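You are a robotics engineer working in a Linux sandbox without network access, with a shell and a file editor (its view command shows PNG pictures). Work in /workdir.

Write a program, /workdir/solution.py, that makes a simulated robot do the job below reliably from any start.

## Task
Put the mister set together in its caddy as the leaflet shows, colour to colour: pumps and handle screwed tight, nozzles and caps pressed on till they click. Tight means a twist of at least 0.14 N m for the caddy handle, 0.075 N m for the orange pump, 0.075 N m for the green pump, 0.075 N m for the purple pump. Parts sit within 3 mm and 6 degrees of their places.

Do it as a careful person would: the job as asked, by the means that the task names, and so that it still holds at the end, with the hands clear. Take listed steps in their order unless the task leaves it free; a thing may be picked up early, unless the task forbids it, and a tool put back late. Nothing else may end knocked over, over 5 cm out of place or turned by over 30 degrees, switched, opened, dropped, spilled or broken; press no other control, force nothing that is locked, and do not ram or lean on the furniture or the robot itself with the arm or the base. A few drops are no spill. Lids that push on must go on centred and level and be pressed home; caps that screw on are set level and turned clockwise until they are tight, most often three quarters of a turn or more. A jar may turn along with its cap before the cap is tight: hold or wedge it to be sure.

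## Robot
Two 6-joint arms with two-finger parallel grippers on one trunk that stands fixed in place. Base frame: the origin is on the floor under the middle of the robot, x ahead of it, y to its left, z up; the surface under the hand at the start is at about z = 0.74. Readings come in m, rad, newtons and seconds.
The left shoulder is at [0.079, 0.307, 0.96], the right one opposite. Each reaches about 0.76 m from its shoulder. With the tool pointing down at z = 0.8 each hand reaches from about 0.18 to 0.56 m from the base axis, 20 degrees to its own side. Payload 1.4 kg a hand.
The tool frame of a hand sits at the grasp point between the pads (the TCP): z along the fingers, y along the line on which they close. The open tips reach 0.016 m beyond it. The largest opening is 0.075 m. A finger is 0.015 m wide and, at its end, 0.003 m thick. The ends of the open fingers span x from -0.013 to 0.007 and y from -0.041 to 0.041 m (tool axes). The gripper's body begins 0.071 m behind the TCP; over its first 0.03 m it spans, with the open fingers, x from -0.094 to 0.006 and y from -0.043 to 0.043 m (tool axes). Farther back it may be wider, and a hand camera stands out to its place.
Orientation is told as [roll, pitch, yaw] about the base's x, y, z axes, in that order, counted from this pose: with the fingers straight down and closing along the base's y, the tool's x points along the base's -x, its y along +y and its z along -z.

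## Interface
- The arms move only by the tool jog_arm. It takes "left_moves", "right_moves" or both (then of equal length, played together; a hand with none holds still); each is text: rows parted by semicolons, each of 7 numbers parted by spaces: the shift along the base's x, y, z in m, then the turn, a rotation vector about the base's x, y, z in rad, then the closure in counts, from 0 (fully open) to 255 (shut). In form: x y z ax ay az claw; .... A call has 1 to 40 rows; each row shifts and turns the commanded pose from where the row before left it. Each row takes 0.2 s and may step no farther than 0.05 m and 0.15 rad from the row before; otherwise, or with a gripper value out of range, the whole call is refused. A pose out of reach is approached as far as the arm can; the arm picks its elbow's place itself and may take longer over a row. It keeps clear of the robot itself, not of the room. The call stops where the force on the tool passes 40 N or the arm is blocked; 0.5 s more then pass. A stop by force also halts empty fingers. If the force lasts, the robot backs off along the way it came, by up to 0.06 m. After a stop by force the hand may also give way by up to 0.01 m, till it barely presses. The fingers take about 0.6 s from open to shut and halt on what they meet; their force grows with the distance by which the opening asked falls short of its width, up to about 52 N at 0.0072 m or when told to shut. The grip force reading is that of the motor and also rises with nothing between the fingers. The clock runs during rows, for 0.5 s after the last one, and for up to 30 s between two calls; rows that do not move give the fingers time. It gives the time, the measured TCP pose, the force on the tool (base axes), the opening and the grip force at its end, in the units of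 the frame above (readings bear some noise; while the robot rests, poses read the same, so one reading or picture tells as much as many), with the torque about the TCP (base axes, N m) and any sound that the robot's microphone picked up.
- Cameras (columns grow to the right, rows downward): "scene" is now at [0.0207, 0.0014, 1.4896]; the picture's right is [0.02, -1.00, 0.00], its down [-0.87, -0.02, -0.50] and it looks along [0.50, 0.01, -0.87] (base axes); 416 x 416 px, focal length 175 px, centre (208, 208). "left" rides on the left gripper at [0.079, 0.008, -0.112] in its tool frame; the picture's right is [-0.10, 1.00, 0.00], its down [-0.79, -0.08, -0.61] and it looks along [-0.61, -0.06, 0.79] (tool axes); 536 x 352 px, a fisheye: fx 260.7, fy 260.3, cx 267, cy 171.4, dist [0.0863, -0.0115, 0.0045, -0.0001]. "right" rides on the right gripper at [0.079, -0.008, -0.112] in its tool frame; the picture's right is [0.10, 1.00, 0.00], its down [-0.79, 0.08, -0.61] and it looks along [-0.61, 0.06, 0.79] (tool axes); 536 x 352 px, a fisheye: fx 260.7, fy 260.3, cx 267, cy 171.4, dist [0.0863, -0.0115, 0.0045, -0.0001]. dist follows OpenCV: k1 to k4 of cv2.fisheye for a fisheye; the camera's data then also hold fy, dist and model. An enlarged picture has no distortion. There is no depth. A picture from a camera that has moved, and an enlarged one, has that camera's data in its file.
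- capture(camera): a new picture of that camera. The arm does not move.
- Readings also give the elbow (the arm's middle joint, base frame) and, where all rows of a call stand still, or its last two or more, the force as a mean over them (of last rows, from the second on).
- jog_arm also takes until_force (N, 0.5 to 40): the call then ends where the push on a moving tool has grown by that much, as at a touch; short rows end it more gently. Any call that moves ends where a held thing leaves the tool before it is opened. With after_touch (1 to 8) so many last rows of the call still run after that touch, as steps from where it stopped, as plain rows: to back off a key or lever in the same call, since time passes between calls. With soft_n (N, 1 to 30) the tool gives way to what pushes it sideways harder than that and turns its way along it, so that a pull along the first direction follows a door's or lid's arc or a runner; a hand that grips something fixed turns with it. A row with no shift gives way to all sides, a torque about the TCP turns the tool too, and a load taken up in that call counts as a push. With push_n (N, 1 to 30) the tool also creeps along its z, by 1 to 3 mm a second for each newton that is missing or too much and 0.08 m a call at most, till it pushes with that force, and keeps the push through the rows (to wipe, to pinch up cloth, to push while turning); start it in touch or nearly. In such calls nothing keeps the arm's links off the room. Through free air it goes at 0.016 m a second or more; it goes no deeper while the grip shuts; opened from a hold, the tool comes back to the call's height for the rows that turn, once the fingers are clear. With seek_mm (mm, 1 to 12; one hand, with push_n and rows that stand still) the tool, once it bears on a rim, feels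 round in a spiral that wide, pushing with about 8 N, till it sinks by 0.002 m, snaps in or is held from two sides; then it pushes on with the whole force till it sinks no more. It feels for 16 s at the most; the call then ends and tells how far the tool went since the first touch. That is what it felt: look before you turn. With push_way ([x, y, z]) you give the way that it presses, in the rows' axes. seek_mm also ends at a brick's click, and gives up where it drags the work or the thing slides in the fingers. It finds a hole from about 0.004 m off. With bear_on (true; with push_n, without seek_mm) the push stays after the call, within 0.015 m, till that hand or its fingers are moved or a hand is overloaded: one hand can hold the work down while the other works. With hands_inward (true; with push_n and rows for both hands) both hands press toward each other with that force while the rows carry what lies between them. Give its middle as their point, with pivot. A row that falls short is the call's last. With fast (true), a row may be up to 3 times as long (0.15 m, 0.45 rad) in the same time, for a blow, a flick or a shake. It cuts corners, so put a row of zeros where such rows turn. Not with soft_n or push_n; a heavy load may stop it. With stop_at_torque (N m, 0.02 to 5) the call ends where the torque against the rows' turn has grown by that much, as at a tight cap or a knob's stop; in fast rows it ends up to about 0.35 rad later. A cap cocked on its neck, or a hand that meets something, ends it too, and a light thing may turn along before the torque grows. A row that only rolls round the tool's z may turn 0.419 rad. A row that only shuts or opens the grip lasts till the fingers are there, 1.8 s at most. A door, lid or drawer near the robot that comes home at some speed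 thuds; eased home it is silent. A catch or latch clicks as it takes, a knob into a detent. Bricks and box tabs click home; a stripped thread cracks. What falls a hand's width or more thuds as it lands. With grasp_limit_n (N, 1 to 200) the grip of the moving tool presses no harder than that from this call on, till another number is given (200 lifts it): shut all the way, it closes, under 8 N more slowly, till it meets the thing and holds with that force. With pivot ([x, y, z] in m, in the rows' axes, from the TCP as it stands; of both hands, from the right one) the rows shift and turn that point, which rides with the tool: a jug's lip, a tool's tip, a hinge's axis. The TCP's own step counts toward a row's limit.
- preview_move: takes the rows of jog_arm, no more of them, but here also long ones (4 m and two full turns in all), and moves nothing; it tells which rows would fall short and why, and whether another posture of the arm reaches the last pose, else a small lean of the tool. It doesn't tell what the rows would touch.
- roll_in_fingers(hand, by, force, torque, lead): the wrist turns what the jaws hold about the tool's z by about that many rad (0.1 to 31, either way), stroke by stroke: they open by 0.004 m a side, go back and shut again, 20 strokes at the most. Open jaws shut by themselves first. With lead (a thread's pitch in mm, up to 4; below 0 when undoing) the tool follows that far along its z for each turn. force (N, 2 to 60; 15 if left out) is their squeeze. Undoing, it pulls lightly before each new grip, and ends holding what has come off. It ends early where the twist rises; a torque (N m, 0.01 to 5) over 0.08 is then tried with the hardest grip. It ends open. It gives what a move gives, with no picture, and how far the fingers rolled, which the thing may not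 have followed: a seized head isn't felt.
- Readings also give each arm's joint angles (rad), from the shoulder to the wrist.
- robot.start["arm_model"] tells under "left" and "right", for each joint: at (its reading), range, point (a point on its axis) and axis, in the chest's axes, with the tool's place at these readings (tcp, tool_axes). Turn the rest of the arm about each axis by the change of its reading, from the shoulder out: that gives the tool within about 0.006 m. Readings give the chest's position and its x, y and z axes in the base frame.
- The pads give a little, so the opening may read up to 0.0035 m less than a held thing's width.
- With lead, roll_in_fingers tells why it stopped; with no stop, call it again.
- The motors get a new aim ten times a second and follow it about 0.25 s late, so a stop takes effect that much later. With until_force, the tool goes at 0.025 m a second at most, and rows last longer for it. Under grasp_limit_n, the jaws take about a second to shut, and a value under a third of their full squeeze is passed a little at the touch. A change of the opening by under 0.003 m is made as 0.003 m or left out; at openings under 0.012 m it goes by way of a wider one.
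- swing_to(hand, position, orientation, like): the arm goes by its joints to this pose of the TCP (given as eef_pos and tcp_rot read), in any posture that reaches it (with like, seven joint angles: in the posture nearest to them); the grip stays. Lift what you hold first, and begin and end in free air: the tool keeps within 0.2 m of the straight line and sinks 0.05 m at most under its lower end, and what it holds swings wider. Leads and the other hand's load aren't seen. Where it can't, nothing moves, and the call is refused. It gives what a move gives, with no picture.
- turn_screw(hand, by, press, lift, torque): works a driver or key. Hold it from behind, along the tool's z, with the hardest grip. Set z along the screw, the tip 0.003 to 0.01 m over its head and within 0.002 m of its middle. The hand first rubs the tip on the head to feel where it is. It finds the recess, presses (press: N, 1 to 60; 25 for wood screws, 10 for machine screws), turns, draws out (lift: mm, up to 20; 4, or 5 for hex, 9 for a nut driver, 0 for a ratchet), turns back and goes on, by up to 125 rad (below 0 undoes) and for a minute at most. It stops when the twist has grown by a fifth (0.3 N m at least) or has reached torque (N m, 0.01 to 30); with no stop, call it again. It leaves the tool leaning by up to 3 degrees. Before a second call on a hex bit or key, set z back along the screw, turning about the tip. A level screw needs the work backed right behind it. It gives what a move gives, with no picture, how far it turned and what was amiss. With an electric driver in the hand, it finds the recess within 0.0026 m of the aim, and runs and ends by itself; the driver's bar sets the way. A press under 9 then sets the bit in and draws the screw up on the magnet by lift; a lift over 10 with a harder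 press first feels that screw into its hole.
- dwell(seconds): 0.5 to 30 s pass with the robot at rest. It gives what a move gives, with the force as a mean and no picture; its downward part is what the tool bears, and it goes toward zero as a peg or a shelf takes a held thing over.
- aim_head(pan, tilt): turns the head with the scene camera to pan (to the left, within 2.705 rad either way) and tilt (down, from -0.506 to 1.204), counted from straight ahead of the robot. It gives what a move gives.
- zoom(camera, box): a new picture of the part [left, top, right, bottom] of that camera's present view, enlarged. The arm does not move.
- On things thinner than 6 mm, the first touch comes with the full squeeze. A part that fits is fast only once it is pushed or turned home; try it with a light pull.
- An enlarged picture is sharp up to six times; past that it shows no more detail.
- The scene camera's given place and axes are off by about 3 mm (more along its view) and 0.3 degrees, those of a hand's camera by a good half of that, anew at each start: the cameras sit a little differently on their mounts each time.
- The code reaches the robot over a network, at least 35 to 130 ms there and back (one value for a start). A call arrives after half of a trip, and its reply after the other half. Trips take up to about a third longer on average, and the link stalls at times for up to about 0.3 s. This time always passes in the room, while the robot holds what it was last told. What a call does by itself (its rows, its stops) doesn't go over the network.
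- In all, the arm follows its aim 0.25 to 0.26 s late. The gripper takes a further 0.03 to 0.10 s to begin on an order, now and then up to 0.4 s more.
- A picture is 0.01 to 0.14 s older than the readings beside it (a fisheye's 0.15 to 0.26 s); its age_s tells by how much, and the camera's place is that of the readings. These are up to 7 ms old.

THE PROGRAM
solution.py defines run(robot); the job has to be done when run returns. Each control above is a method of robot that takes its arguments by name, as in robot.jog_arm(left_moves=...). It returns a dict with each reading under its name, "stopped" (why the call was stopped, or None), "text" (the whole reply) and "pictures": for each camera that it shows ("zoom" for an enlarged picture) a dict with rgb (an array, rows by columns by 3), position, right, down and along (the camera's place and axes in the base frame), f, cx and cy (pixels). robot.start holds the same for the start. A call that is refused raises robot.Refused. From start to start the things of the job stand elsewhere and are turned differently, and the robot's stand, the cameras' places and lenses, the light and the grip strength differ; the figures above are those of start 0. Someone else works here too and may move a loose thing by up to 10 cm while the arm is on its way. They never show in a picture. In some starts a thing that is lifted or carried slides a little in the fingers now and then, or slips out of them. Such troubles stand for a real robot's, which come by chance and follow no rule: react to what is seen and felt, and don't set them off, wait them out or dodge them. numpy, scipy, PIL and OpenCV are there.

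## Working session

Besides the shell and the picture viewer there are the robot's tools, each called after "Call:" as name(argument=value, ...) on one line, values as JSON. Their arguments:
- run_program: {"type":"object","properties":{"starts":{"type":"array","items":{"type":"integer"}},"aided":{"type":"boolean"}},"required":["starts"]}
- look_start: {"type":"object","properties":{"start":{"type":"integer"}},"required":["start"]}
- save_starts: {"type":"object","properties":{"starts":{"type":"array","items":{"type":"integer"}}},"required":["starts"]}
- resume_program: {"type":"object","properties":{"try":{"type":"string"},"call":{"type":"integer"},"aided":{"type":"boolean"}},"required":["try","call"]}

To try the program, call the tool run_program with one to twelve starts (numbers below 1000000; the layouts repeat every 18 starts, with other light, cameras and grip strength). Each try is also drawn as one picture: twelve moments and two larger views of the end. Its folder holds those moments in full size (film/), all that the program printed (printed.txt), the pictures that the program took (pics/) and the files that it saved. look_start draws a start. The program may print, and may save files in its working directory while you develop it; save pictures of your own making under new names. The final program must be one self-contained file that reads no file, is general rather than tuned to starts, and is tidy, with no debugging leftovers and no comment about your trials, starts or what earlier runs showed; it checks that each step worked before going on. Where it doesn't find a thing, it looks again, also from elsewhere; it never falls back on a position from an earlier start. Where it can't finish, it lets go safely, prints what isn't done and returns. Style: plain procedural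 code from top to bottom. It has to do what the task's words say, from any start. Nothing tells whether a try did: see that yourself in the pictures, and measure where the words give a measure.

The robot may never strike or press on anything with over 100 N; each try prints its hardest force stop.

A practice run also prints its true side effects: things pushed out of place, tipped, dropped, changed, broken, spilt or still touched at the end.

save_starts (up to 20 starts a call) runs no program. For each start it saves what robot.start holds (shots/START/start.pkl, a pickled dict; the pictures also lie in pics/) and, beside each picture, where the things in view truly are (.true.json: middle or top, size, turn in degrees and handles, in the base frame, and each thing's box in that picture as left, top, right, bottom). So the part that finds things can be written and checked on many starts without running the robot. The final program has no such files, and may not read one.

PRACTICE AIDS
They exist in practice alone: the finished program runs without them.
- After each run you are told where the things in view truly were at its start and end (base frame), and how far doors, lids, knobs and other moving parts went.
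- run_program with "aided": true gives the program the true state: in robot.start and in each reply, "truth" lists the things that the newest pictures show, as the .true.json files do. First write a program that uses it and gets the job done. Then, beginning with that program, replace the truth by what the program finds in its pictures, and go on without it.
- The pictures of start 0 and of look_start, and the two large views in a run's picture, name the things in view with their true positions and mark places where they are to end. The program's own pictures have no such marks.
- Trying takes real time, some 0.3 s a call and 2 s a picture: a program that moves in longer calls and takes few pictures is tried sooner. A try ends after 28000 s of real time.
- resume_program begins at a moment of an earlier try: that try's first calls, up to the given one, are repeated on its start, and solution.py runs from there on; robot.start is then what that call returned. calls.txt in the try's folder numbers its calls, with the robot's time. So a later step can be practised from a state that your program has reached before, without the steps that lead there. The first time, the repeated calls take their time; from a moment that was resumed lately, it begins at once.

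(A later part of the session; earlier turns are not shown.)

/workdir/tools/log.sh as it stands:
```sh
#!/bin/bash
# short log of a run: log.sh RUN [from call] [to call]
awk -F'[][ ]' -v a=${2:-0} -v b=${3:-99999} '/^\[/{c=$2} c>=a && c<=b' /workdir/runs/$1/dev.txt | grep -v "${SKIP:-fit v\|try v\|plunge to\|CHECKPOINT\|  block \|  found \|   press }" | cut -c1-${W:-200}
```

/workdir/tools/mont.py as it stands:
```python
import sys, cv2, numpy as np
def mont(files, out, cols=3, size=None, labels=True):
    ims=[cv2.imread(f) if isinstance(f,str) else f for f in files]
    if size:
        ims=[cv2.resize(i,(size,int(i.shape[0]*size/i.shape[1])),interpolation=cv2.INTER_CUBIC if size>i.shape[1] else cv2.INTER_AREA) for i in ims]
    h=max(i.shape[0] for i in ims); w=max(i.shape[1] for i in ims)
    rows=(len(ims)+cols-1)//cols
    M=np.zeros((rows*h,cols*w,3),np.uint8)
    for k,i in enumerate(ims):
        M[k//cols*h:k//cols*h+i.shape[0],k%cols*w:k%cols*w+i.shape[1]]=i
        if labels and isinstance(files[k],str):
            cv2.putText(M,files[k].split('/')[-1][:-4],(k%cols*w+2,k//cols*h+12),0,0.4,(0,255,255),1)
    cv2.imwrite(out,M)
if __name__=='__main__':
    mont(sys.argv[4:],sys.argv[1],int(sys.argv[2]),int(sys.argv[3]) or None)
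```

Call:
run_program(starts=[156,157,158,159,160,161,162,163,164,165,166,167], aided=true)

```text
start 156: the program ran to its end; ended at 1119 s after 645 calls; force stops 0; side effects: none; picture: runs/051_start156/film.png
truly, at the start (base frame, m): bamboo caddy middle [0.465, 0.11, 0.76], turned -88.0 degrees; orange bottle middle [0.406, 0.298, 0.782], turned 81.0 degrees; green bottle middle [0.473, 0.259, 0.782], turned 139.0 degrees; purple bottle middle [0.508, 0.351, 0.782], turned -157.0 degrees; refill funnel middle [0.563, -0.258, 0.813], turned -177.0 degrees; caddy handle middle [0.575, 0.304, 0.812], turned -144.0 degrees; orange pump middle [0.447, -0.166, 0.755], turned 12.0 degrees; orange nozzle middle [0.391, -0.112, 0.747], turned -34.0 degrees; orange cap middle [0.342, 0.267, 0.754], turned 69.0 degrees; green pump middle [0.448, -0.343, 0.753], turned -1.0 degrees; green nozzle middle [0.439, -0.144, 0.747], turned -125.0 degrees; green cap middle [0.494, -0.037, 0.754], turned -56.0 degrees; purple pump middle [0.603, -0.182, 0.761], turned -109.0 degrees; purple nozzle middle [0.658, -0.039, 0.747], turned -18.0 degrees; soap box middle [0.465, 0.535, 0.748], turned -84.0 degrees; pump holder middle [0.562, -0.232, 0.775], turned -87.0 degrees
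truly, at the end (base frame, m): bamboo caddy middle [0.465, 0.11, 0.76], turned -88.0 degrees; orange bottle middle [0.425, 0.148, 0.791], turned 37.0 degrees; purple bottle middle [0.506, 0.073, 0.791], turned -18.0 degrees; refill funnel middle [0.428, 0.069, 0.77], turned -107.0 degrees; orange pump middle [0.425, 0.148, 0.816], turned -134.0 degrees; orange nozzle middle [0.391, -0.112, 0.747], turned -34.0 degrees; orange cap middle [0.342, 0.267, 0.754], turned 69.0 degrees; green pump middle [0.503, 0.151, 0.816], turned 180.0 degrees; green nozzle middle [0.441, -0.146, 0.747], turned -126.0 degrees; green cap middle [0.494, -0.037, 0.754], turned -56.0 degrees; purple nozzle middle [0.658, -0.039, 0.747], turned -18.0 degrees; pink mailer right front ear middle [0.369, 0.735, 0.741], turned to -0.0 degrees (shut 90.0, open 0.0)
truly, parts that move: pink mailer right front ear turns from 90 (shut) to 0 (open) degrees: -0 at the start, -0 to -0 on the way, -0 at the end
Trouble: test drop
Trouble: test drop
Trouble: test drop
Trouble: test drop
Trouble: test drop
Trouble: test drop
Trouble: test drop
enough

start 157: the program ran to its end; ended at 954 s after 572 calls; force stops 0; side effects: none; picture: runs/051_start157/film.png
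truly, at the start (base frame, m): bamboo caddy middle [0.421, 0.117, 0.76], turned -164.0 degrees; orange bottle middle [0.454, 0.347, 0.782], turned -114.0 degrees; green bottle middle [0.531, 0.493, 0.782], turned -153.0 degrees; purple bottle middle [0.433, 0.456, 0.782], turned 15.0 degrees; refill funnel middle [0.543, -0.146, 0.813], turned 166.0 degrees; caddy handle middle [0.354, 0.487, 0.812], turned 162.0 degrees; orange nozzle middle [0.414, -0.232, 0.747], turned 110.0 degrees; orange cap middle [0.357, 0.248, 0.754], turned 165.0 degrees; green pump middle [0.383, -0.205, 0.753], turned 143.0 degrees; green cap middle [0.376, 0.337, 0.754], turned 10.0 degrees; purple pump middle [0.441, -0.157, 0.752], turned -154.0 degrees; purple nozzle middle [0.448, -0.075, 0.747], turned 82.0 degrees; purple cap middle [0.534, 0.295, 0.754], turned 44.0 degrees; soap box middle [0.415, 0.635, 0.748], turned -84.0 degrees; long blue tile middle [0.471, -0.642, 0.744], turned -94.0 degrees; hand cream box middle [0.515, 0.625, 0.748], turned -84.0 degrees
truly, at the end (base frame, m): bamboo caddy middle [0.421, 0.117, 0.76], turned -164.0 degrees; orange bottle middle [0.448, 0.166, 0.791], turned -117.0 degrees; green bottle middle [0.47, 0.091, 0.791], turned 81.0 degrees; purple bottle middle [0.395, 0.07, 0.791], turned -142.0 degrees; refill funnel middle [0.372, 0.144, 0.77], turned -168.0 degrees; caddy handle middle [0.354, 0.487, 0.812], turned 162.0 degrees; orange nozzle middle [0.414, -0.232, 0.747], turned 110.0 degrees; orange cap middle [0.357, 0.248, 0.754], turned 165.0 degrees; green pump middle [0.47, 0.091, 0.816], turned -30.0 degrees; green nozzle middle [0.53, -0.289, 0.747], turned 9.0 degrees; green cap middle [0.376, 0.34, 0.754], turned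 11.0 degrees; purple pump middle [0.395, 0.07, 0.816], turned 104.0 degrees; purple nozzle middle [0.449, -0.074, 0.747], turned 84.0 degrees
truly, parts that move: pink mailer right inner wall turns from 90 (shut) to 0 (open) degrees: 0 at the start, 0 to 0 on the way, 0 at the end
Trouble: test drop
Trouble: test drop
Trouble: test drop
Trouble: test drop
Trouble: test drop
Trouble: test drop
Trouble: test drop
enough

start 158: the program ran to its end; ended at 1216 s after 831 calls; force stops 0; side effects: none; picture: runs/051_start158/film.png
truly, at the start (base frame, m): bamboo caddy middle [0.47, 0.062, 0.76], turned -8.0 degrees; orange bottle middle [0.507, 0.195, 0.782], turned 8.0 degrees; green bottle middle [0.607, 0.23, 0.782], turned -35.0 degrees; purple bottle middle [0.453, 0.295, 0.782], turned -145.0 degrees; refill funnel middle [0.494, -0.305, 0.813], turned 176.0 degrees; caddy handle middle [0.535, 0.284, 0.812], turned 147.0 degrees; orange pump middle [0.341, -0.349, 0.753], turned 86.0 degrees; orange nozzle middle [0.608, -0.405, 0.747], turned -70.0 degrees; orange cap middle [0.295, 0.184, 0.754], turned -178.0 degrees; green pump middle [0.397, -0.218, 0.753], turned -72.0 degrees; green nozzle middle [0.286, -0.04, 0.747], turned 75.0 degrees; green cap middle [0.343, 0.091, 0.754], turned 108.0 degrees; purple pump middle [0.538, -0.173, 0.753], turned -122.0 degrees; purple nozzle middle [0.402, -0.442, 0.747], turned 94.0 degrees; purple cap middle [0.553, 0.342, 0.754], turned -136.0 degrees; soap box middle [0.415, 0.485, 0.748], turned -84.0 degrees
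truly, at the end (base frame, m): bamboo caddy middle [0.47, 0.062, 0.76], turned -8.0 degrees; orange bottle middle [0.427, 0.029, 0.791], turned -26.0 degrees; refill funnel middle [0.504, 0.019, 0.77], turned -60.0 degrees; orange pump middle [0.427, 0.029, 0.816], turned 82.0 degrees; orange nozzle middle [0.608, -0.405, 0.747], turned -70.0 degrees; orange cap middle [0.295, 0.184, 0.754], turned -178.0 degrees; green pump middle [0.438, 0.106, 0.816], turned -2.0 degrees; green nozzle middle [0.286, -0.04, 0.747], turned 75.0 degrees; green cap middle [0.343, 0.091, 0.754], turned 108.0 degrees; purple pump middle [0.514, 0.095, 0.816], turned 95.0 degrees; purple nozzle middle [0.402, -0.442, 0.747], turned 94.0 degrees; purple cap middle [0.553, 0.342, 0.754], turned -136.0 degrees; pink mailer right front ear middle [0.319, 0.685, 0.741], turned to -0.0 degrees (shut 90.0, open 0.0); pink mailer right inner wall middle [0.405, 0.606, 0.741], turned to 0.0 degrees (shut 90.0, open 0.0); soap box middle [0.415, 0.485, 0.748], turned -84.0 degrees; pink mailer right wall top middle [0.405, 0.64, 0.741], turned to 0.0 degrees (shut 90.0, open 0.0)
truly, parts that move: pink mailer right front ear turns from 90 (shut) to 0 (open) degrees: -0 at the start, -0 to -0 on the way, -0 at the end; pink mailer right inner wall turns from 90 (shut) to 0 (open) degrees: 0 at the start, 0 to 0 on the way, 0 at the end; pink mailer right wall top turns from 90 (shut) to 0 (open) degrees: 0 at the start, 0 to 0 on the way, 0 at the end
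Trouble: test drop
Trouble: test drop
Trouble: test drop
Trouble: test drop
Trouble: the purple bottle does not get to its place
Trouble: the left arm stopped: stopped in row 5 (left hand): the held thing left the tool; the commanded pose is now the measured one
Trouble: test drop
Trouble: test drop
Trouble: test drop
enough

start 159: the program ran to its end; ended at 1661 s after 977 calls; force stops 0; side effects: mister purple on the floor; picture: runs/051_start159/film.png
truly, at the start (base frame, m): bamboo caddy middle [0.543, -0.009, 0.76], turned 15.0 degrees; orange bottle middle [0.341, 0.37, 0.782], turned -180.0 degrees; green bottle middle [0.621, 0.269, 0.782], turned -129.0 degrees; purple bottle middle [0.343, 0.266, 0.782], turned 3.0 degrees; refill funnel middle [0.482, -0.311, 0.813], turned 174.0 degrees; caddy handle middle [0.426, 0.344, 0.812], turned 177.0 degrees; orange nozzle middle [0.638, -0.179, 0.747], turned -40.0 degrees; orange cap middle [0.289, -0.071, 0.754], turned -70.0 degrees; green pump middle [0.333, -0.171, 0.753], turned 27.0 degrees; green nozzle middle [0.312, -0.132, 0.747], turned 4.0 degrees; green cap middle [0.339, -0.051, 0.754], turned -155.0 degrees; purple pump middle [0.562, -0.153, 0.753], turned 30.0 degrees; purple nozzle middle [0.329, -0.364, 0.747], turned -33.0 degrees; purple cap middle [0.415, 0.061, 0.754], turned 56.0 degrees; pump holder middle [0.485, -0.285, 0.775], turned -96.0 degrees
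truly, at the end (base frame, m): bamboo caddy middle [0.543, -0.009, 0.76], turned 15.0 degrees; orange bottle middle [0.273, 0.692, 0.76], turned -84.0 degrees; purple bottle middle [0.533, 1.405, 0.018], turned -111.0 degrees; refill funnel middle [0.534, -0.166, 0.751], turned -159.0 degrees; caddy handle middle [0.426, 0.344, 0.812], turned 177.0 degrees; orange cap middle [0.289, -0.071, 0.754], turned -70.0 degrees; green pump middle [0.333, -0.171, 0.753], turned 27.0 degrees; green nozzle middle [0.312, -0.132, 0.747], turned 4.0 degrees; green cap middle [0.339, -0.051, 0.754], turned -155.0 degrees; purple nozzle middle [0.329, -0.364, 0.747], turned -33.0 degrees; purple cap middle [0.415, 0.061, 0.754], turned 56.0 degrees; pink mailer right front ear middle [0.319, 0.685, 0.741], turned to -0.0 degrees (shut 90.0, open 0.0); pink mailer right inner wall middle [0.405, 0.606, 0.741], turned to 0.0 degrees (shut 90.0, open 0.0)
truly, parts that move: pink mailer right front ear turns from 90 (shut) to 0 (open) degrees: -0 at the start, -0 to -0 on the way, -0 at the end; pink mailer right inner wall turns from 90 (shut) to 0 (open) degrees: 0 at the start, 0 to 0 on the way, 0 at the end
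Trouble: test drop
Trouble: neither hand can get the funnel to its place
Trouble: test drop
Trouble: neither hand can get the funnel to its place
Trouble: neither hand can get the funnel to its place
Trouble: test drop
Trouble: neither hand can get the funnel to its place
GIVING UP funnel
Trouble: test drop
Trouble: test drop
Trouble: test drop
Trouble: the purple bottle is not to be seen
Trouble: the orange bottle is not to be seen
Trouble: the purple bottle is not to be seen
Trouble: the orange bottle is not to be seen
Trouble: the purple bottle is not to be seen
Trouble: the orange bottle is not to be seen
Trouble: the purple bottle is not to be seen
Trouble: the orange bottle is not to be seen
Trouble: the purple bottle is not to be seen
Trouble: the orange bottle is not to be seen
Trouble: the purple bottle is not to be seen
Trouble: the orange bottle is not where it was
Not done: orange bottle, purple bottle, orange pump, green pump, purple pump, orange nozzle, green nozzle, purple nozzle, orange cap, green cap, purple cap, handle

start 160: the program ran to its end; ended at 918 s after 687 calls; force stops 0; side effects: none; picture: runs/051_start160/film.png
truly, at the start (base frame, m): bamboo caddy middle [0.532, 0.126, 0.76], turned -94.0 degrees; orange bottle middle [0.54, -0.051, 0.782], turned 113.0 degrees; green bottle middle [0.669, 0.017, 0.782], turned 75.0 degrees; purple bottle middle [0.439, 0.409, 0.782], turned -44.0 degrees; refill funnel middle [0.62, -0.305, 0.813], turned -176.0 degrees; caddy handle middle [0.656, 0.382, 0.812], turned 143.0 degrees; orange pump middle [0.499, -0.386, 0.753], turned 116.0 degrees; orange nozzle middle [0.504, -0.137, 0.747], turned 66.0 degrees; orange cap middle [0.651, 0.076, 0.754], turned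 -56.0 degrees; green pump middle [0.435, -0.249, 0.753], turned 176.0 degrees; green nozzle middle [0.413, -0.162, 0.747], turned -172.0 degrees; green cap middle [0.402, 0.091, 0.754], turned -144.0 degrees; purple pump middle [0.507, -0.226, 0.753], turned -19.0 degrees; purple nozzle middle [0.454, -0.128, 0.747], turned 50.0 degrees; purple cap middle [0.451, -0.074, 0.754], turned -169.0 degrees
truly, at the end (base frame, m): bamboo caddy middle [0.532, 0.126, 0.76], turned -94.0 degrees; green bottle middle [0.578, 0.084, 0.783], turned 128.0 degrees; purple bottle middle [0.438, 0.333, 0.782], turned -58.0 degrees; refill funnel middle [0.491, 0.09, 0.77], turned 160.0 degrees; caddy handle middle [0.656, 0.382, 0.812], turned 143.0 degrees; orange pump middle [0.499, -0.386, 0.753], turned 116.0 degrees; orange nozzle middle [0.504, -0.137, 0.747], turned 66.0 degrees; orange cap middle [0.699, 0.073, 0.754], turned -56.0 degrees; green pump middle [0.435, -0.249, 0.753], turned 176.0 degrees; green nozzle middle [0.413, -0.162, 0.747], turned -172.0 degrees; green cap middle [0.402, 0.091, 0.754], turned -144.0 degrees; purple pump middle [0.507, -0.226, 0.753], turned -19.0 degrees; purple nozzle middle [0.454, -0.128, 0.747], turned 50.0 degrees; purple cap middle [0.451, -0.074, 0.754], turned -169.0 degrees
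Trouble: test drop
Trouble: the fingers have missed the funnel
Trouble: the funnel is not where it was
Trouble: the funnel is not where it was
Trouble: test drop
Trouble: test drop
Trouble: test drop
Trouble: the green bottle is not to be seen
Trouble: the purple bottle is held up on its way down
Trouble: the purple bottle is held up on its way down
Trouble: the purple bottle is held up on its way down
Trouble: the purple bottle is held up on its way down
Trouble: the purple bottle is held up on its way down
Trouble: the purple bottle is held up on its way down
Not done: orange bottle, green bottle, purple bottle, orange pump, green pump, purple pump, orange nozzle, green nozzle, purple nozzle, orange cap, green cap, purple cap, handle

start 161: the program ran to its end; ended at 1362 s after 853 calls; force stops 0; side effects: pump orange on the floor; picture: runs/051_start161/film.png
truly, at the start (base frame, m): bamboo caddy middle [0.34, 0.116, 0.76], turned -165.0 degrees; orange bottle middle [0.679, 0.47, 0.782], turned 142.0 degrees; green bottle middle [0.328, 0.515, 0.782], turned 76.0 degrees; purple bottle middle [0.51, 0.39, 0.782], turned 3.0 degrees; refill funnel middle [0.522, -0.079, 0.813], turned 172.0 degrees; caddy handle middle [0.388, 0.422, 0.812], turned 168.0 degrees; orange pump middle [0.436, 0.035, 0.753], turned 153.0 degrees; orange nozzle middle [0.379, -0.017, 0.747], turned 43.0 degrees; orange cap middle [0.542, 0.152, 0.754], turned -152.0 degrees; green cap middle [0.471, 0.248, 0.754], turned -45.0 degrees; purple pump middle [0.444, -0.167, 0.753], turned -123.0 degrees; purple nozzle middle [0.486, 0.186, 0.747], turned 1.0 degrees; purple cap middle [0.518, 0.528, 0.754], turned 62.0 degrees; soap box middle [0.415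, 0.685, 0.748], turned -84.0 degrees; pump holder middle [0.525, -0.053, 0.775], turned -98.0 degrees; hand cream box middle [0.515, 0.675, 0.748], turned -84.0 degrees
truly, at the end (base frame, m): bamboo caddy middle [0.341, 0.116, 0.76], turned -164.0 degrees; orange bottle middle [0.367, 0.165, 0.791], turned -50.0 degrees; green bottle middle [0.389, 0.09, 0.791], turned -34.0 degrees; purple bottle middle [0.314, 0.068, 0.791], turned -70.0 degrees; refill funnel middle [0.342, 0.248, 0.752], turned -146.0 degrees; caddy handle middle [0.388, 0.422, 0.812], turned 168.0 degrees; orange pump middle [-0.151, 0.859, 0.012], turned 138.0 degrees; orange nozzle middle [0.379, -0.017, 0.747], turned 43.0 degrees; orange cap middle [0.542, 0.152, 0.754], turned -152.0 degrees; green cap middle [0.473, 0.243, 0.754], turned -48.0 degrees; purple pump middle [0.314, 0.068, 0.816], turned -43.0 degrees; purple nozzle middle [0.486, 0.186, 0.747], turned 1.0 degrees; purple cap middle [0.342, 0.496, 0.754], turned 85.0 degrees
truly, parts that move: pink mailer right inner wall turns from 90 (shut) to 0 (open) degrees: 0 at the start, 0 to 0 on the way, 0 at the end; pink mailer right front ear turns from 90 (shut) to 0 (open) degrees: -0 at the start, -0 to -0 on the way, -0 at the end
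Trouble: test drop
Trouble: neither hand can get the funnel to its place
Trouble: the orange pump is not in the hand as it should be
Trouble: the orange pump is not where it was
Trouble: neither camera gets a view of the funnel
Trouble: neither camera gets a view of the funnel
GIVING UP funnel
Trouble: test drop
Trouble: test drop
Trouble: test drop
Trouble: test drop
Trouble: the green pump is not where it was
Trouble: test drop
Trouble: the orange pump is not to be seen
Trouble: test drop
Trouble: the orange pump is not to be seen
Trouble: the orange pump is not to be seen
Trouble: the orange pump is not to be seen
Trouble: the orange pump keeps moving
Trouble: neither hand can get the orange pump to its place
Not done: orange pump, orange nozzle, green nozzle, purple nozzle, orange cap, green cap, purple cap, handle

start 162: the program ran to its end; ended at 1369 s after 861 calls; force stops 0; side effects: pump green on the floor; picture: runs/051_start162/film.png
truly, at the start (base frame, m): bamboo caddy middle [0.485, -0.008, 0.76], turned -175.0 degrees; orange bottle middle [0.542, 0.135, 0.782], turned 167.0 degrees; green bottle middle [0.446, 0.251, 0.782], turned 158.0 degrees; purple bottle middle [0.431, 0.403, 0.782], turned -9.0 degrees; refill funnel middle [0.461, -0.332, 0.813], turned -158.0 degrees; caddy handle middle [0.313, 0.251, 0.812], turned -164.0 degrees; orange pump middle [0.52, -0.453, 0.753], turned -14.0 degrees; orange nozzle middle [0.391, -0.151, 0.747], turned -151.0 degrees; orange cap middle [0.365, 0.131, 0.754], turned -11.0 degrees; green pump middle [0.373, -0.296, 0.752], turned -130.0 degrees; green nozzle middle [0.346, 0.044, 0.747], turned 33.0 degrees; green cap middle [0.353, 0.189, 0.754], turned -174.0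 degrees; purple pump middle [0.563, -0.38, 0.753], turned -179.0 degrees; purple nozzle middle [0.534, -0.159, 0.747], turned 21.0 degrees; purple cap middle [0.288, 0.333, 0.754], turned 92.0 degrees; pump holder middle [0.451, -0.307, 0.775], turned -68.0 degrees
truly, at the end (base frame, m): bamboo caddy middle [0.485, -0.008, 0.76], turned -175.0 degrees; orange bottle middle [0.521, 0.033, 0.791], turned 180.0 degrees; green bottle middle [0.527, -0.045, 0.791], turned 40.0 degrees; purple bottle middle [0.449, -0.051, 0.791], turned -55.0 degrees; refill funnel middle [0.444, 0.027, 0.77], turned -120.0 degrees; caddy handle middle [0.313, 0.251, 0.812], turned -164.0 degrees; orange pump middle [0.521, 0.033, 0.816], turned -97.0 degrees; orange nozzle middle [0.391, -0.151, 0.747], turned -151.0 degrees; orange cap middle [0.365, 0.131, 0.754], turned -11.0 degrees; green pump middle [0.52, -0.341, 0.012], turned -133.0 degrees; green nozzle middle [0.346, 0.044, 0.747], turned 33.0 degrees; green cap middle [0.353, 0.189, 0.754], turned -174.0 degrees; purple pump middle [0.449, -0.051, 0.816], turned -28.0 degrees; purple nozzle middle [0.534, -0.159, 0.747], turned 21.0 degrees; purple cap middle [0.288, 0.333, 0.754], turned 92.0 degrees; pink mailer right front ear middle [0.319, 0.685, 0.741], turned to -0.0 degrees (shut 90.0, open 0.0)
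truly, parts that move: pink mailer right front ear turns from 90 (shut) to 0 (open) degrees: -0 at the start, -0 to -0 on the way, -0 at the end
Trouble: test drop
Trouble: test drop
Trouble: test drop
Trouble: test drop
Trouble: test drop
Trouble: test drop
Trouble: test drop
Trouble: the green pump is not to be seen
Trouble: the green pump is not to be seen
Trouble: the green pump is not to be seen
Trouble: the green pump is not to be seen
Trouble: the green pump is not to be seen
Trouble: the green pump is not to be seen
Not done: green pump, orange nozzle, green nozzle, purple nozzle, orange cap, green cap, purple cap, handle

start 163: the program ran to its end; ended at 949 s after 576 calls; force stops 0; side effects: mister orange on the floor; picture: runs/051_start163/film.png
truly, at the start (base frame, m): bamboo caddy middle [0.504, -0.034, 0.76], turned 28.0 degrees; orange bottle middle [0.417, 0.131, 0.782], turned -135.0 degrees; green bottle middle [0.659, 0.291, 0.782], turned -103.0 degrees; purple bottle middle [0.528, 0.127, 0.782], turned 159.0 degrees; refill funnel middle [0.605, -0.296, 0.813], turned -180.0 degrees; caddy handle middle [0.543, 0.339, 0.812], turned 155.0 degrees; orange pump middle [0.383, -0.207, 0.753], turned -95.0 degrees; orange cap middle [0.536, 0.282, 0.754], turned -68.0 degrees; green pump middle [0.725, -0.35, 0.752], turned 128.0 degrees; green nozzle middle [0.433, -0.201, 0.747], turned -93.0 degrees; green cap middle [0.437, 0.307, 0.754], turned -2.0 degrees; purple pump middle [0.388, -0.364, 0.755], turned 81.0 degrees; purple nozzle middle [0.389, -0.39, 0.747], turned 147.0 degrees; purple cap middle [0.416, 0.239, 0.754], turned 2.0 degrees; soap box middle [0.515, 0.485, 0.748], turned -84.0 degrees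; pink mailer right inner wall middle [0.505, 0.606, 0.741], turned to 0.0 degrees (shut 90.0, open 0.0)
truly, at the end (base frame, m): bamboo caddy middle [0.504, -0.034, 0.76], turned 28.0 degrees; orange bottle middle [0.61, 0.137, 0.018], turned 99.0 degrees; green bottle middle [0.451, -0.018, 0.791], turned 162.0 degrees; purple bottle middle [0.52, 0.02, 0.791], turned 174.0 degrees; refill funnel middle [0.583, -0.187, 0.831], turned -167.0 degrees; caddy handle middle [0.418, 0.147, 0.812], turned 137.0 degrees; orange pump middle [0.383, -0.207, 0.753], turned -95.0 degrees; orange nozzle middle [0.714, -0.403, 0.747], turned -82.0 degrees; orange cap middle [0.536, 0.282, 0.754], turned -68.0 degrees; green pump middle [0.725, -0.35, 0.752], turned 128.0 degrees; green nozzle middle [0.433, -0.201, 0.747], turned -93.0 degrees; green cap middle [0.437, 0.307, 0.754], turned -2.0 degrees; purple pump middle [0.388, -0.364, 0.755], turned 81.0 degrees; purple nozzle middle [0.389, -0.39, 0.747], turned 147.0 degrees; purple cap middle [0.416, 0.239, 0.754], turned 2.0 degrees
truly, parts that move: pink mailer right inner wall turns from 90 (shut) to 0 (open) degrees: 0 at the start, 0 to 0 on the way, 0 at the end
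Trouble: test drop
Trouble: the funnel is not where it seemed to be
Trouble: the funnel is not where it seemed to be
Trouble: the funnel is not where it seemed to be
Trouble: the funnel is not where it seemed to be
GIVING UP funnel
Trouble: test drop
Trouble: test drop
Trouble: test drop
Trouble: the orange bottle is not where it was
Trouble: the orange bottle is not where it was
Trouble: the fingers have missed the orange bottle
Trouble: the orange bottle is not where it was
Trouble: neither hand can get the orange bottle to its place
Trouble: neither hand can get the orange bottle to its place
Not done: orange bottle, orange pump, green pump, purple pump, orange nozzle, green nozzle, purple nozzle, orange cap, green cap, purple cap, handle

start 164: the program ran to its end; ended at 1270 s after 769 calls; force stops 0; side effects: none; picture: runs/051_start164/film.png
truly, at the start (base frame, m): bamboo caddy middle [0.412, 0.24, 0.76], turned -41.0 degrees; orange bottle middle [0.327, 0.467, 0.782], turned -143.0 degrees; green bottle middle [0.332, 0.36, 0.782], turned 36.0 degrees; purple bottle middle [0.532, 0.301, 0.782], turned -102.0 degrees; refill funnel middle [0.691, 0.051, 0.813], turned -147.0 degrees; caddy handle middle [0.091, 0.492, 0.812], turned -148.0 degrees; orange pump middle [0.467, 0.093, 0.753], turned -159.0 degrees; orange nozzle middle [0.503, -0.054, 0.747], turned -170.0 degrees; orange cap middle [0.247, 0.357, 0.754], turned -112.0 degrees; green pump middle [0.433, 0.022, 0.753], turned -105.0 degrees; green nozzle middle [0.302, 0.299, 0.747], turned 65.0 degrees; green cap middle [0.377, 0.44, 0.754], turned -42.0 degrees; purple pump middle [0.627, -0.007, 0.753], turned 34.0 degrees; purple cap middle [0.43,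 0.395, 0.754], turned 92.0 degrees; hand cream box middle [0.099, 0.629, 0.748], turned -39.0 degrees; soap box middle [0.021, 0.566, 0.748], turned -39.0 degrees
truly, at the end (base frame, m): bamboo caddy middle [0.412, 0.24, 0.76], turned -41.0 degrees; orange bottle middle [0.357, 0.236, 0.791], turned 17.0 degrees; green bottle middle [0.409, 0.295, 0.791], turned 118.0 degrees; refill funnel middle [0.416, 0.185, 0.77], turned -53.0 degrees; caddy handle middle [0.091, 0.492, 0.812], turned -148.0 degrees; orange pump middle [0.357, 0.236, 0.816], turned -113.0 degrees; orange nozzle middle [0.503, -0.054, 0.747], turned -170.0 degrees; orange cap middle [0.178, 0.383, 0.754], turned -106.0 degrees; green pump middle [0.409, 0.295, 0.816], turned 10.0 degrees; green nozzle middle [0.301, 0.294, 0.747], turned 65.0 degrees; green cap middle [0.377, 0.44, 0.754], turned -42.0 degrees; purple pump middle [0.467, 0.243, 0.816], turned -45.0 degrees; purple cap middle [0.429, 0.395, 0.754], turned 92.0 degrees; soap box middle [0.021, 0.566, 0.748], turned -39.0 degrees; pink mailer right inner wall middle [-0.071, 0.644, 0.741], turned to 0.0 degrees (shut 90.0, open 0.0); hand cream box middle [0.099, 0.629, 0.748], turned -39.0 degrees
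truly, parts that move: pink mailer right inner wall turns from 90 (shut) to 0 (open) degrees: 0 at the start, 0 to 0 on the way, 0 at the end
Trouble: test drop
Trouble: the funnel is not where it was
Trouble: test drop
Trouble: test drop
Trouble: test drop
Trouble: the purple bottle is not on its seat
Trouble: no clear way for the left arm
Trouble: test drop
Trouble: test drop
Trouble: test drop
enough

start 165: the program ran to its end; ended at 1097 s after 645 calls; force stops 0; side effects: none; picture: runs/051_start165/film.png
truly, at the start (base frame, m): bamboo caddy middle [0.487, 0.127, 0.76], turned 5.0 degrees; orange bottle middle [0.364, 0.498, 0.782], turned 76.0 degrees; green bottle middle [0.328, 0.414, 0.782], turned -35.0 degrees; purple bottle middle [0.349, 0.238, 0.782], turned -6.0 degrees; refill funnel middle [0.516, -0.18, 0.813], turned -178.0 degrees; caddy handle middle [0.44, 0.383, 0.812], turned -163.0 degrees; orange pump middle [0.395, -0.269, 0.753], turned 145.0 degrees; orange nozzle middle [0.636, -0.159, 0.747], turned 1.0 degrees; orange cap middle [0.386, 0.326, 0.754], turned -66.0 degrees; green pump middle [0.591, -0.096, 0.752], turned -112.0 degrees; green nozzle middle [0.433, -0.026, 0.747], turned -72.0 degrees; green cap middle [0.601, 0.278, 0.754], turned 10.0 degrees; purple pump middle [0.467, -0.205, 0.761], turned 74.0 degrees; purple nozzle middle [0.367, -0.157, 0.747], turned -180.0 degrees; purple cap middle [0.338, 0.1, 0.754], turned 32.0 degrees; pump holder middle [0.515, -0.154, 0.775], turned -88.0 degrees
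truly, at the end (base frame, m): bamboo caddy middle [0.488, 0.127, 0.76], turned 5.0 degrees; orange bottle middle [0.453, 0.086, 0.791], turned -6.0 degrees; green bottle middle [0.445, 0.162, 0.791], turned -48.0 degrees; purple bottle middle [0.524, 0.169, 0.791], turned 17.0 degrees; refill funnel middle [0.529, 0.09, 0.77], turned -13.0 degrees; caddy handle middle [0.44, 0.383, 0.812], turned -163.0 degrees; orange pump middle [0.453, 0.086, 0.816], turned -107.0 degrees; orange nozzle middle [0.636, -0.159, 0.747], turned 1.0 degrees; orange cap middle [0.384, 0.327, 0.754], turned -66.0 degrees; green pump middle [0.445, 0.162, 0.816], turned -102.0 degrees; green nozzle middle [0.433, -0.026, 0.747], turned -72.0 degrees; purple pump middle [0.524, 0.169, 0.816], turned -125.0 degrees; purple nozzle middle [0.367, -0.157, 0.747], turned -180.0 degrees; purple cap middle [0.338, 0.1, 0.754], turned 32.0 degrees
Trouble: test drop
Trouble: test drop
Trouble: test drop
Trouble: test drop
Trouble: test drop
Trouble: test drop
Trouble: test drop
enough

start 166: the program ran to its end; ended at 1094 s after 648 calls; force stops 0; side effects: none; picture: runs/051_start166/film.png
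truly, at the start (base frame, m): bamboo caddy middle [0.526, -0.06, 0.76], turned -67.0 degrees; orange bottle middle [0.601, 0.308, 0.782], turned 155.0 degrees; green bottle middle [0.419, 0.15, 0.782], turned 103.0 degrees; purple bottle middle [0.604, 0.089, 0.782], turned 152.0 degrees; refill funnel middle [0.57, -0.323, 0.813], turned -165.0 degrees; caddy handle middle [0.459, 0.253, 0.812], turned -148.0 degrees; orange pump middle [0.43, -0.285, 0.753], turned 147.0 degrees; orange nozzle middle [0.369, -0.436, 0.747], turned 69.0 degrees; orange cap middle [0.346, 0.129, 0.754], turned -169.0 degrees; green pump middle [0.352, -0.174, 0.753], turned 15.0 degrees; green nozzle middle [0.518, -0.445, 0.747], turned -46.0 degrees; green cap middle [0.528, 0.276, 0.754], turned 6.0 degrees; purple pump middle [0.363, -0.342, 0.753], turned 161.0 degrees; purple nozzle middle [0.405, -0.3, 0.747], turned -111.0 degrees; purple cap middle [0.485, 0.161, 0.754], turned -92.0 degrees; soap box middle [0.465, 0.435, 0.748], turned -84.0 degrees
truly, at the end (base frame, m): bamboo caddy middle [0.525, -0.06, 0.76], turned -67.0 degrees; orange bottle middle [0.474, -0.039, 0.791], turned 80.0 degrees; green bottle middle [0.546, -0.008, 0.791], turned -142.0 degrees; refill funnel middle [0.505, -0.112, 0.77], turned -118.0 degrees; orange pump middle [0.474, -0.039, 0.816], turned -90.0 degrees; orange nozzle middle [0.369, -0.436, 0.747], turned 69.0 degrees; orange cap middle [0.346, 0.129, 0.754], turned -169.0 degrees; green pump middle [0.546, -0.008, 0.816], turned -18.0 degrees; green nozzle middle [0.518, -0.445, 0.747], turned -46.0 degrees; green cap middle [0.528, 0.276, 0.754], turned 6.0 degrees; purple pump middle [0.577, -0.081, 0.816], turned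 -72.0 degrees; purple nozzle middle [0.405, -0.3, 0.747], turned -111.0 degrees; purple cap middle [0.465, 0.212, 0.754], turned -148.0 degrees; pink mailer right front ear middle [0.369, 0.635, 0.741], turned to -0.0 degrees (shut 90.0, open 0.0); pink mailer front wall middle [0.368, 0.755, 0.741], turned to 0.0 degrees (shut 90.0, open 0.0)
truly, parts that move: pink mailer right front ear turns from 90 (shut) to 0 (open) degrees: -0 at the start, -0 to -0 on the way, -0 at the end; pink mailer front wall turns from 90 (shut) to 0 (open) degrees: 0 at the start, 0 to 0 on the way, 0 at the end
Trouble: test drop
Trouble: no clear way for the left arm
Trouble: test drop
Trouble: test drop
Trouble: test drop
Trouble: test drop
Trouble: test drop
Trouble: test drop
enough

start 167: the program ran to its end; ended at 916 s after 543 calls; force stops 0; side effects: none; picture: runs/051_start167/film.png
truly, at the start (base frame, m): bamboo caddy middle [0.507, -0.102, 0.76], turned 144.0 degrees; orange bottle middle [0.423, 0.172, 0.782], turned -7.0 degrees; green bottle middle [0.463, 0.058, 0.782], turned -101.0 degrees; purple bottle middle [0.525, 0.073, 0.782], turned 77.0 degrees; refill funnel middle [0.571, -0.382, 0.813], turned 164.0 degrees; caddy handle middle [0.511, 0.208, 0.812], turned 151.0 degrees; orange pump middle [0.698, -0.148, 0.753], turned -151.0 degrees; orange nozzle middle [0.422, -0.26, 0.747], turned 125.0 degrees; orange cap middle [0.723, 0.221, 0.754], turned -88.0 degrees; green pump middle [0.371, -0.27, 0.753], turned -162.0 degrees; green nozzle middle [0.719, -0.462, 0.747], turned 96.0 degrees; green cap middle [0.689, 0.092, 0.754], turned 176.0 degrees; purple pump middle [0.365, -0.323, 0.753], turned 138.0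 degrees; purple nozzle middle [0.716, -0.245, 0.747], turned -81.0 degrees; purple cap middle [0.617, 0.196, 0.754], turned -140.0 degrees; soap box middle [0.515, 0.385, 0.748], turned -84.0 degrees
truly, at the end (base frame, m): bamboo caddy middle [0.507, -0.102, 0.76], turned 144.0 degrees; orange bottle middle [0.562, -0.093, 0.791], turned -50.0 degrees; green bottle middle [0.526, -0.163, 0.788], turned -22.0 degrees; purple bottle middle [0.453, -0.111, 0.791], turned 25.0 degrees; refill funnel middle [0.499, -0.047, 0.77], turned -104.0 degrees; orange pump middle [0.698, -0.148, 0.753], turned -151.0 degrees; orange nozzle middle [0.422, -0.26, 0.747], turned 125.0 degrees; green pump middle [0.371, -0.27, 0.753], turned -162.0 degrees; green nozzle middle [0.719, -0.462, 0.747], turned 96.0 degrees; purple pump middle [0.365, -0.323, 0.753], turned 138.0 degrees; purple nozzle middle [0.716, -0.245, 0.747], turned -81.0 degrees; pink mailer right front ear middle [0.419, 0.585, 0.741], turned to -0.0 degrees (shut 90.0, open 0.0)
truly, parts that move: pink mailer right front ear turns from 90 (shut) to 0 (open) degrees: -0 at the start, -0 to -0 on the way, -0 at the end
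Trouble: test drop
Trouble: test drop
Trouble: test drop
Trouble: test drop
Trouble: the green bottle is not on its seat
Trouble: no clear way for the left arm
Trouble: the green bottle is not where it was
Trouble: the green bottle is not where it was
Trouble: the green bottle is not where it was
Trouble: the green bottle is not where it was
Trouble: the green bottle is not where it was
Not done: green bottle, orange pump, green pump, purple pump, orange nozzle, green nozzle, purple nozzle, orange cap, green cap, purple cap, handle
```

```bash
cd /workdir; export SKIP='fit v\|plunge\|press\|try v\|block\|stroke\|CHECKP\|reach miss\|fence\|attempt '; W=170 tools/log.sh 051_start167 | awk '/DROPPING green bottle/{p=1} p' | grep -v "orange bottle\|purple bottle" | head -40; echo; W=170 tools/log.sh 051_start163 | awk '/DROPPING orange bottle/{p=1} p' | head -40
```

```text
[184 305s] DROPPING green bottle [496.22 -64.43 823.19] [0.01 0.01 1.  ]
[186 308s] TROUBLE test drop ['attempt', 'put_in', 'put_in', 'put_in', 'set_on_seat', 'travel', 'travel', 'dropping']
[210 343s]  put: cost 2.1 seat [-0. -0.  1.]
[213 348s] TROUBLE test drop ['attempt', 'put_in', 'put_in', 'put_in', 'set_on_seat', 'travel', 'travel', 'dropping']
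[237 386s]  put: cost 1.4 seat [-0. -0.  1.]
[266 430s]   found green bottle 0.61 [ 455.4  -151.12  785.49] [0.4  0.91 0.04]
[266 430s]  plan green bottle left lean -60 span 36 roll 0.00 open 56 grasp 9.2 total 13.6
[277 456s]  put: cost 4.2 seat [-0.  0.  1.]
[294 491s]   inspect green bottle off [0.19 0.   1.56] tilt 1.3 share 0.45
[294 491s] TROUBLE the green bottle is not on its seat ['attempt', 'put_in', 'put_in', 'put_in', 'set_on_seat', 'leave_on_seat', 'inspect']
[320 531s]  put: cost 15.5 [491.81 106.89 741.48] [0. 0. 1.]
[320 531s] TROUBLE no clear way for the left arm ['attempt', 'put_in', 'put_in', 'put_in', 'put_down', 'travel', 'travel']
[332 542s]  put: cost 16.4 [537.39 140.38 741.48] [0. 0. 1.]
[353 587s]  put: cost 3.3 seat [-0.  0.  1.]
[385 646s]   found green bottle 0.62 [ 494.43 -287.21  759.5 ] [-0.11 -0.99  0.01]
[385 646s]  plan green bottle right lean -60 span 36 roll 0.00 open 56 grasp 4.6 total 9.2
[390 661s] TROUBLE the green bottle is not where it was ['attempt', 'put_in', 'put_in', 'put_in', 'pick', 'grasp', 'hover_at', 'refit_resting']
[419 699s]   found green bottle 0.68 [ 492.53 -298.9   759.52] [-0.11 -0.99  0.01]
[419 699s]  plan green bottle right lean 90 span 36 roll 0.00 open 56 grasp 0.6 total 16.3
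[424 717s] TROUBLE the green bottle is not where it was ['attempt', 'put_in', 'put_in', 'put_in', 'pick', 'grasp', 'hover_at', 'refit_resting']
[453 758s]   found green bottle 0.69 [ 493.59 -287.53  759.29] [-0.13 -0.99 -0.  ]
[453 758s]  plan green bottle right lean -60 span 36 roll 0.00 open 56 grasp 11.3 total 15.9
[458 775s] TROUBLE the green bottle is not where it was ['attempt', 'put_in', 'put_in', 'put_in', 'pick', 'grasp', 'hover_at', 'refit_resting']
[487 814s]   found green bottle 0.65 [ 494.68 -285.77  759.26] [-0.12 -0.99 -0.  ]
[487 814s]  plan green bottle right lean 60 span 36 roll 0.00 open 56 grasp 1.6 total 15.9
[492 833s]  plan green bottle right lean -110 span 36 roll 0.00 open 56 grasp 3.1 total 19.9
[496 842s] TROUBLE the green bottle is not where it was ['attempt', 'put_in', 'put_in', 'put_in', 'pick', 'grasp', 'hover_at', 'refit_resting']
[525 885s]   found green bottle 0.70 [ 531.1  -304.47  759.03] [-0.71 -0.7   0.01]
[525 885s]  plan green bottle right lean 60 span 36 roll 0.00 open 56 grasp 1.0 total 15.3
[530 902s] TROUBLE the green bottle is not where it was ['attempt', 'put_in', 'put_in', 'put_in', 'pick', 'grasp', 'hover_at', 'refit_resting']
[543 911s] END cpu 153

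[223 382s] DROPPING orange bottle [432.47  80.69 812.98] [0.01 0.02 1.  ]
[225 383s]   ROBOT jog_arm ['heard: thud']
[225 384s] TROUBLE test drop ['attempt', 'put_in', 'put_in', 'put_in', 'set_on_seat', 'travel', 'travel', 'dropping']
[239 396s]  plan green bottle left lean -40 span 36 roll 0.00 open 56 grasp 1.4 total 3.5
[249 418s]  put: cost 2.1 seat [0. 0. 1.]
[250 422s] DROPPING green bottle [570.93  98.06 841.2 ] [ 0.02 -0.    1.  ]
[251 422s]   ROBOT jog_arm ['heard: thud']
[252 424s] TROUBLE test drop ['attempt', 'put_in', 'put_in', 'put_in', 'set_on_seat', 'travel', 'travel', 'dropping']
[266 436s]   found green bottle 0.90 [648.68 115.95 755.61] [-0.96 -0.26  0.06]
[266 436s]  plan purple bottle left lean -30 span 36 roll 0.00 open 56 grasp 0.8 total 2.0
[276 463s]  put: cost 1.3 seat [0. 0. 1.]
[291 488s]   inspect purple bottle off [-0.21 -0.47 -1.03] tilt 0.5 share 0.89
[291 488s] DONE purple bottle (array([16., 54., 31.]), 0, [0.504, -0.034, 0.76], 28.0) cpu 97
[323 553s]   found orange bottle 0.71 [ 258.66 -408.01  752.56] [ 0.   -1.    0.03]
[323 553s]  plan orange bottle right lean -50 span 36 roll 0.00 open 46 grasp 5.7 total 8.9
[327 561s] TROUBLE the orange bottle is not where it was ['attempt', 'put_in', 'put_in', 'put_in', 'pick', 'grasp', 'hover_at', 'refit_resting']
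[343 581s]   found green bottle 0.84 [585.55  99.29 758.32] [ 0.96  0.26 -0.03]
[343 581s]  plan green bottle left lean -130 span 36 roll 0.00 open 56 grasp 2.2 total 19.7
[353 598s]  put: cost 17.4 [400.44 118.48 758.65] [0.67 0.74 0.  ]
[363 615s]  plan green bottle left lean -60 span 36 roll 0.00 open 56 grasp 3.3 total 7.7
[373 630s]  put: cost 4.4 seat [ 0. -0.  1.]
[387 657s]   inspect green bottle off [ 0.25 -0.1  -0.77] tilt 0.6 share 0.89
[387 657s] DONE green bottle (array([-53.,  16.,  31.]), 0, [0.504, -0.034, 0.76], 28.0) cpu 117
[410 701s]   found orange bottle 0.76 [615.05 427.77 755.53] [-0.11  0.99  0.02]
[410 701s]  plan orange bottle left lean 90 span 36 roll 0.00 open 56 grasp 7.7 total 23.6
[414 713s]  plan orange bottle left lean -60 span 36 roll 0.00 open 56 grasp 13.5 total 18.2
[418 720s] TROUBLE the orange bottle is not where it was ['attempt', 'put_in', 'put_in', 'put_in', 'pick', 'grasp', 'hover_at', 'refit_resting']
[442 747s]   found orange bottle 0.66 [619.58 428.27 756.4 ] [-0.11  0.99 -0.01]
[442 747s]  plan orange bottle left lean 90 span 36 roll 0.00 open 46 grasp 8.7 total 24.6
[449 766s]    width 0.0
[450 767s]    width 0.0
[450 767s] TROUBLE the fingers have missed the orange bottle ['attempt', 'put_in', 'put_in', 'put_in', 'pick', 'grasp']
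[494 836s]   found orange bottle 0.71 [299.06 -77.99 740.81] [ 0. -0.  1.]
[494 836s]  plan orange bottle right lean -20 span 36 roll 0.00 open 56 grasp 0.4 total 0.9
[499 851s] TROUBLE the orange bottle is not where it was ['attempt', 'put_in', 'put_in', 'put_in', 'pick', 'grasp', 'hover_at', 'refit_resting']
[523 875s]   found orange bottle 0.69 [628.91 430.19 756.64] [-0.01  1.   -0.01]
[523 875s]  plan orange bottle left lean -90 span 36 roll 0.00 open 46 grasp 11.8 total 27.9
[527 883s]  plan orange bottle left lean -118 span 36 roll 0.00 open 46 grasp 10.6 total 27.5
[531 893s] TROUBLE neither hand can get the orange bottle to its place ['attempt', 'put_in', 'put_in', 'put_in', 'pick', 'grasp', 'hover_at', 'plan_pick']
[543 902s]  plan handle left lean -20 span 28 roll 0.00 open 48 grasp 0.4 total 10.8
```

```bash
cd /workdir && grep "try v.* green bottle\|v[0-9]* . bottle" runs/051_start167/dev.txt | awk -F'[][ ]' '$2>=260 && $2<=392' | awk '{print $1,$4,$5,$6,$7,$8}' | uniq | awk '!c[$2]++' | tr '\n' ';'; echo; grep "try v.* orange bottle" runs/051_start163/dev.txt | awk -F'[][ ]' '$2>=260' | awk '{print $1,$4,$7}' | tr '\n' ';'
```

```text
[262 v44 s bottle 0.95 n64;[266 v45 green bottle 0.61 ;[271 v46 l bottle 0.59 n151;[277 v47 l bottle 0.59 n183;[280 v48 l bottle 0.65 n72;[283 v49 l bottle 0.59 n82;[294 v50 l bottle 0.45 n87;[306 v51 s bottle 0.94 n64;[314 v53 l bottle 0.88 n159;[332 v56 green bottle 0.47 ;[343 v58 l bottle 0.95 n162;[347 v59 l bottle 0.90 n164;[353 v60 l bottle 0.86 n175;[356 v61 l bottle 0.99 n74;[359 v62 l bottle 0.86 n81;[367 v63 l bottle 0.91 n88;[376 v64 green bottle 0.46 ;[380 v65 green bottle 0.37 ;[385 v66 green bottle 0.62 ;[390 v67 r bottle 0.01 n156;
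[266 v41 0.50;[266 v41 0.50;[300 v47 0.52;[314 v50 0.56;[319 v51 0.46;[323 v52 0.71;[339 v54 0.52;[396 v65 0.57;[405 v67 0.33;[410 v68 0.76;[414 v69 0.54;[418 v70 0.44;[430 v71 0.55;[438 v72 0.53;[442 v73 0.66;[446 v74 0.58;[464 v75 0.56;[472 v76 0.58;[476 v77 0.60;[485 v79 0.38;[489 v80 0.56;[494 v81 0.71;[511 v83 0.58;[519 v84 0.52;[523 v85 0.69;[527 v86 0.57;[531 v87 0.87;
```

```bash
cd /workdir && python3 tools/mont.py tmp/a.png 5 280 runs/051_start167/v/0{45,46,47,50,66}.jpg runs/051_start163/v/0{52,68,69,81,87}.jpg
```

```text
(no output)
```

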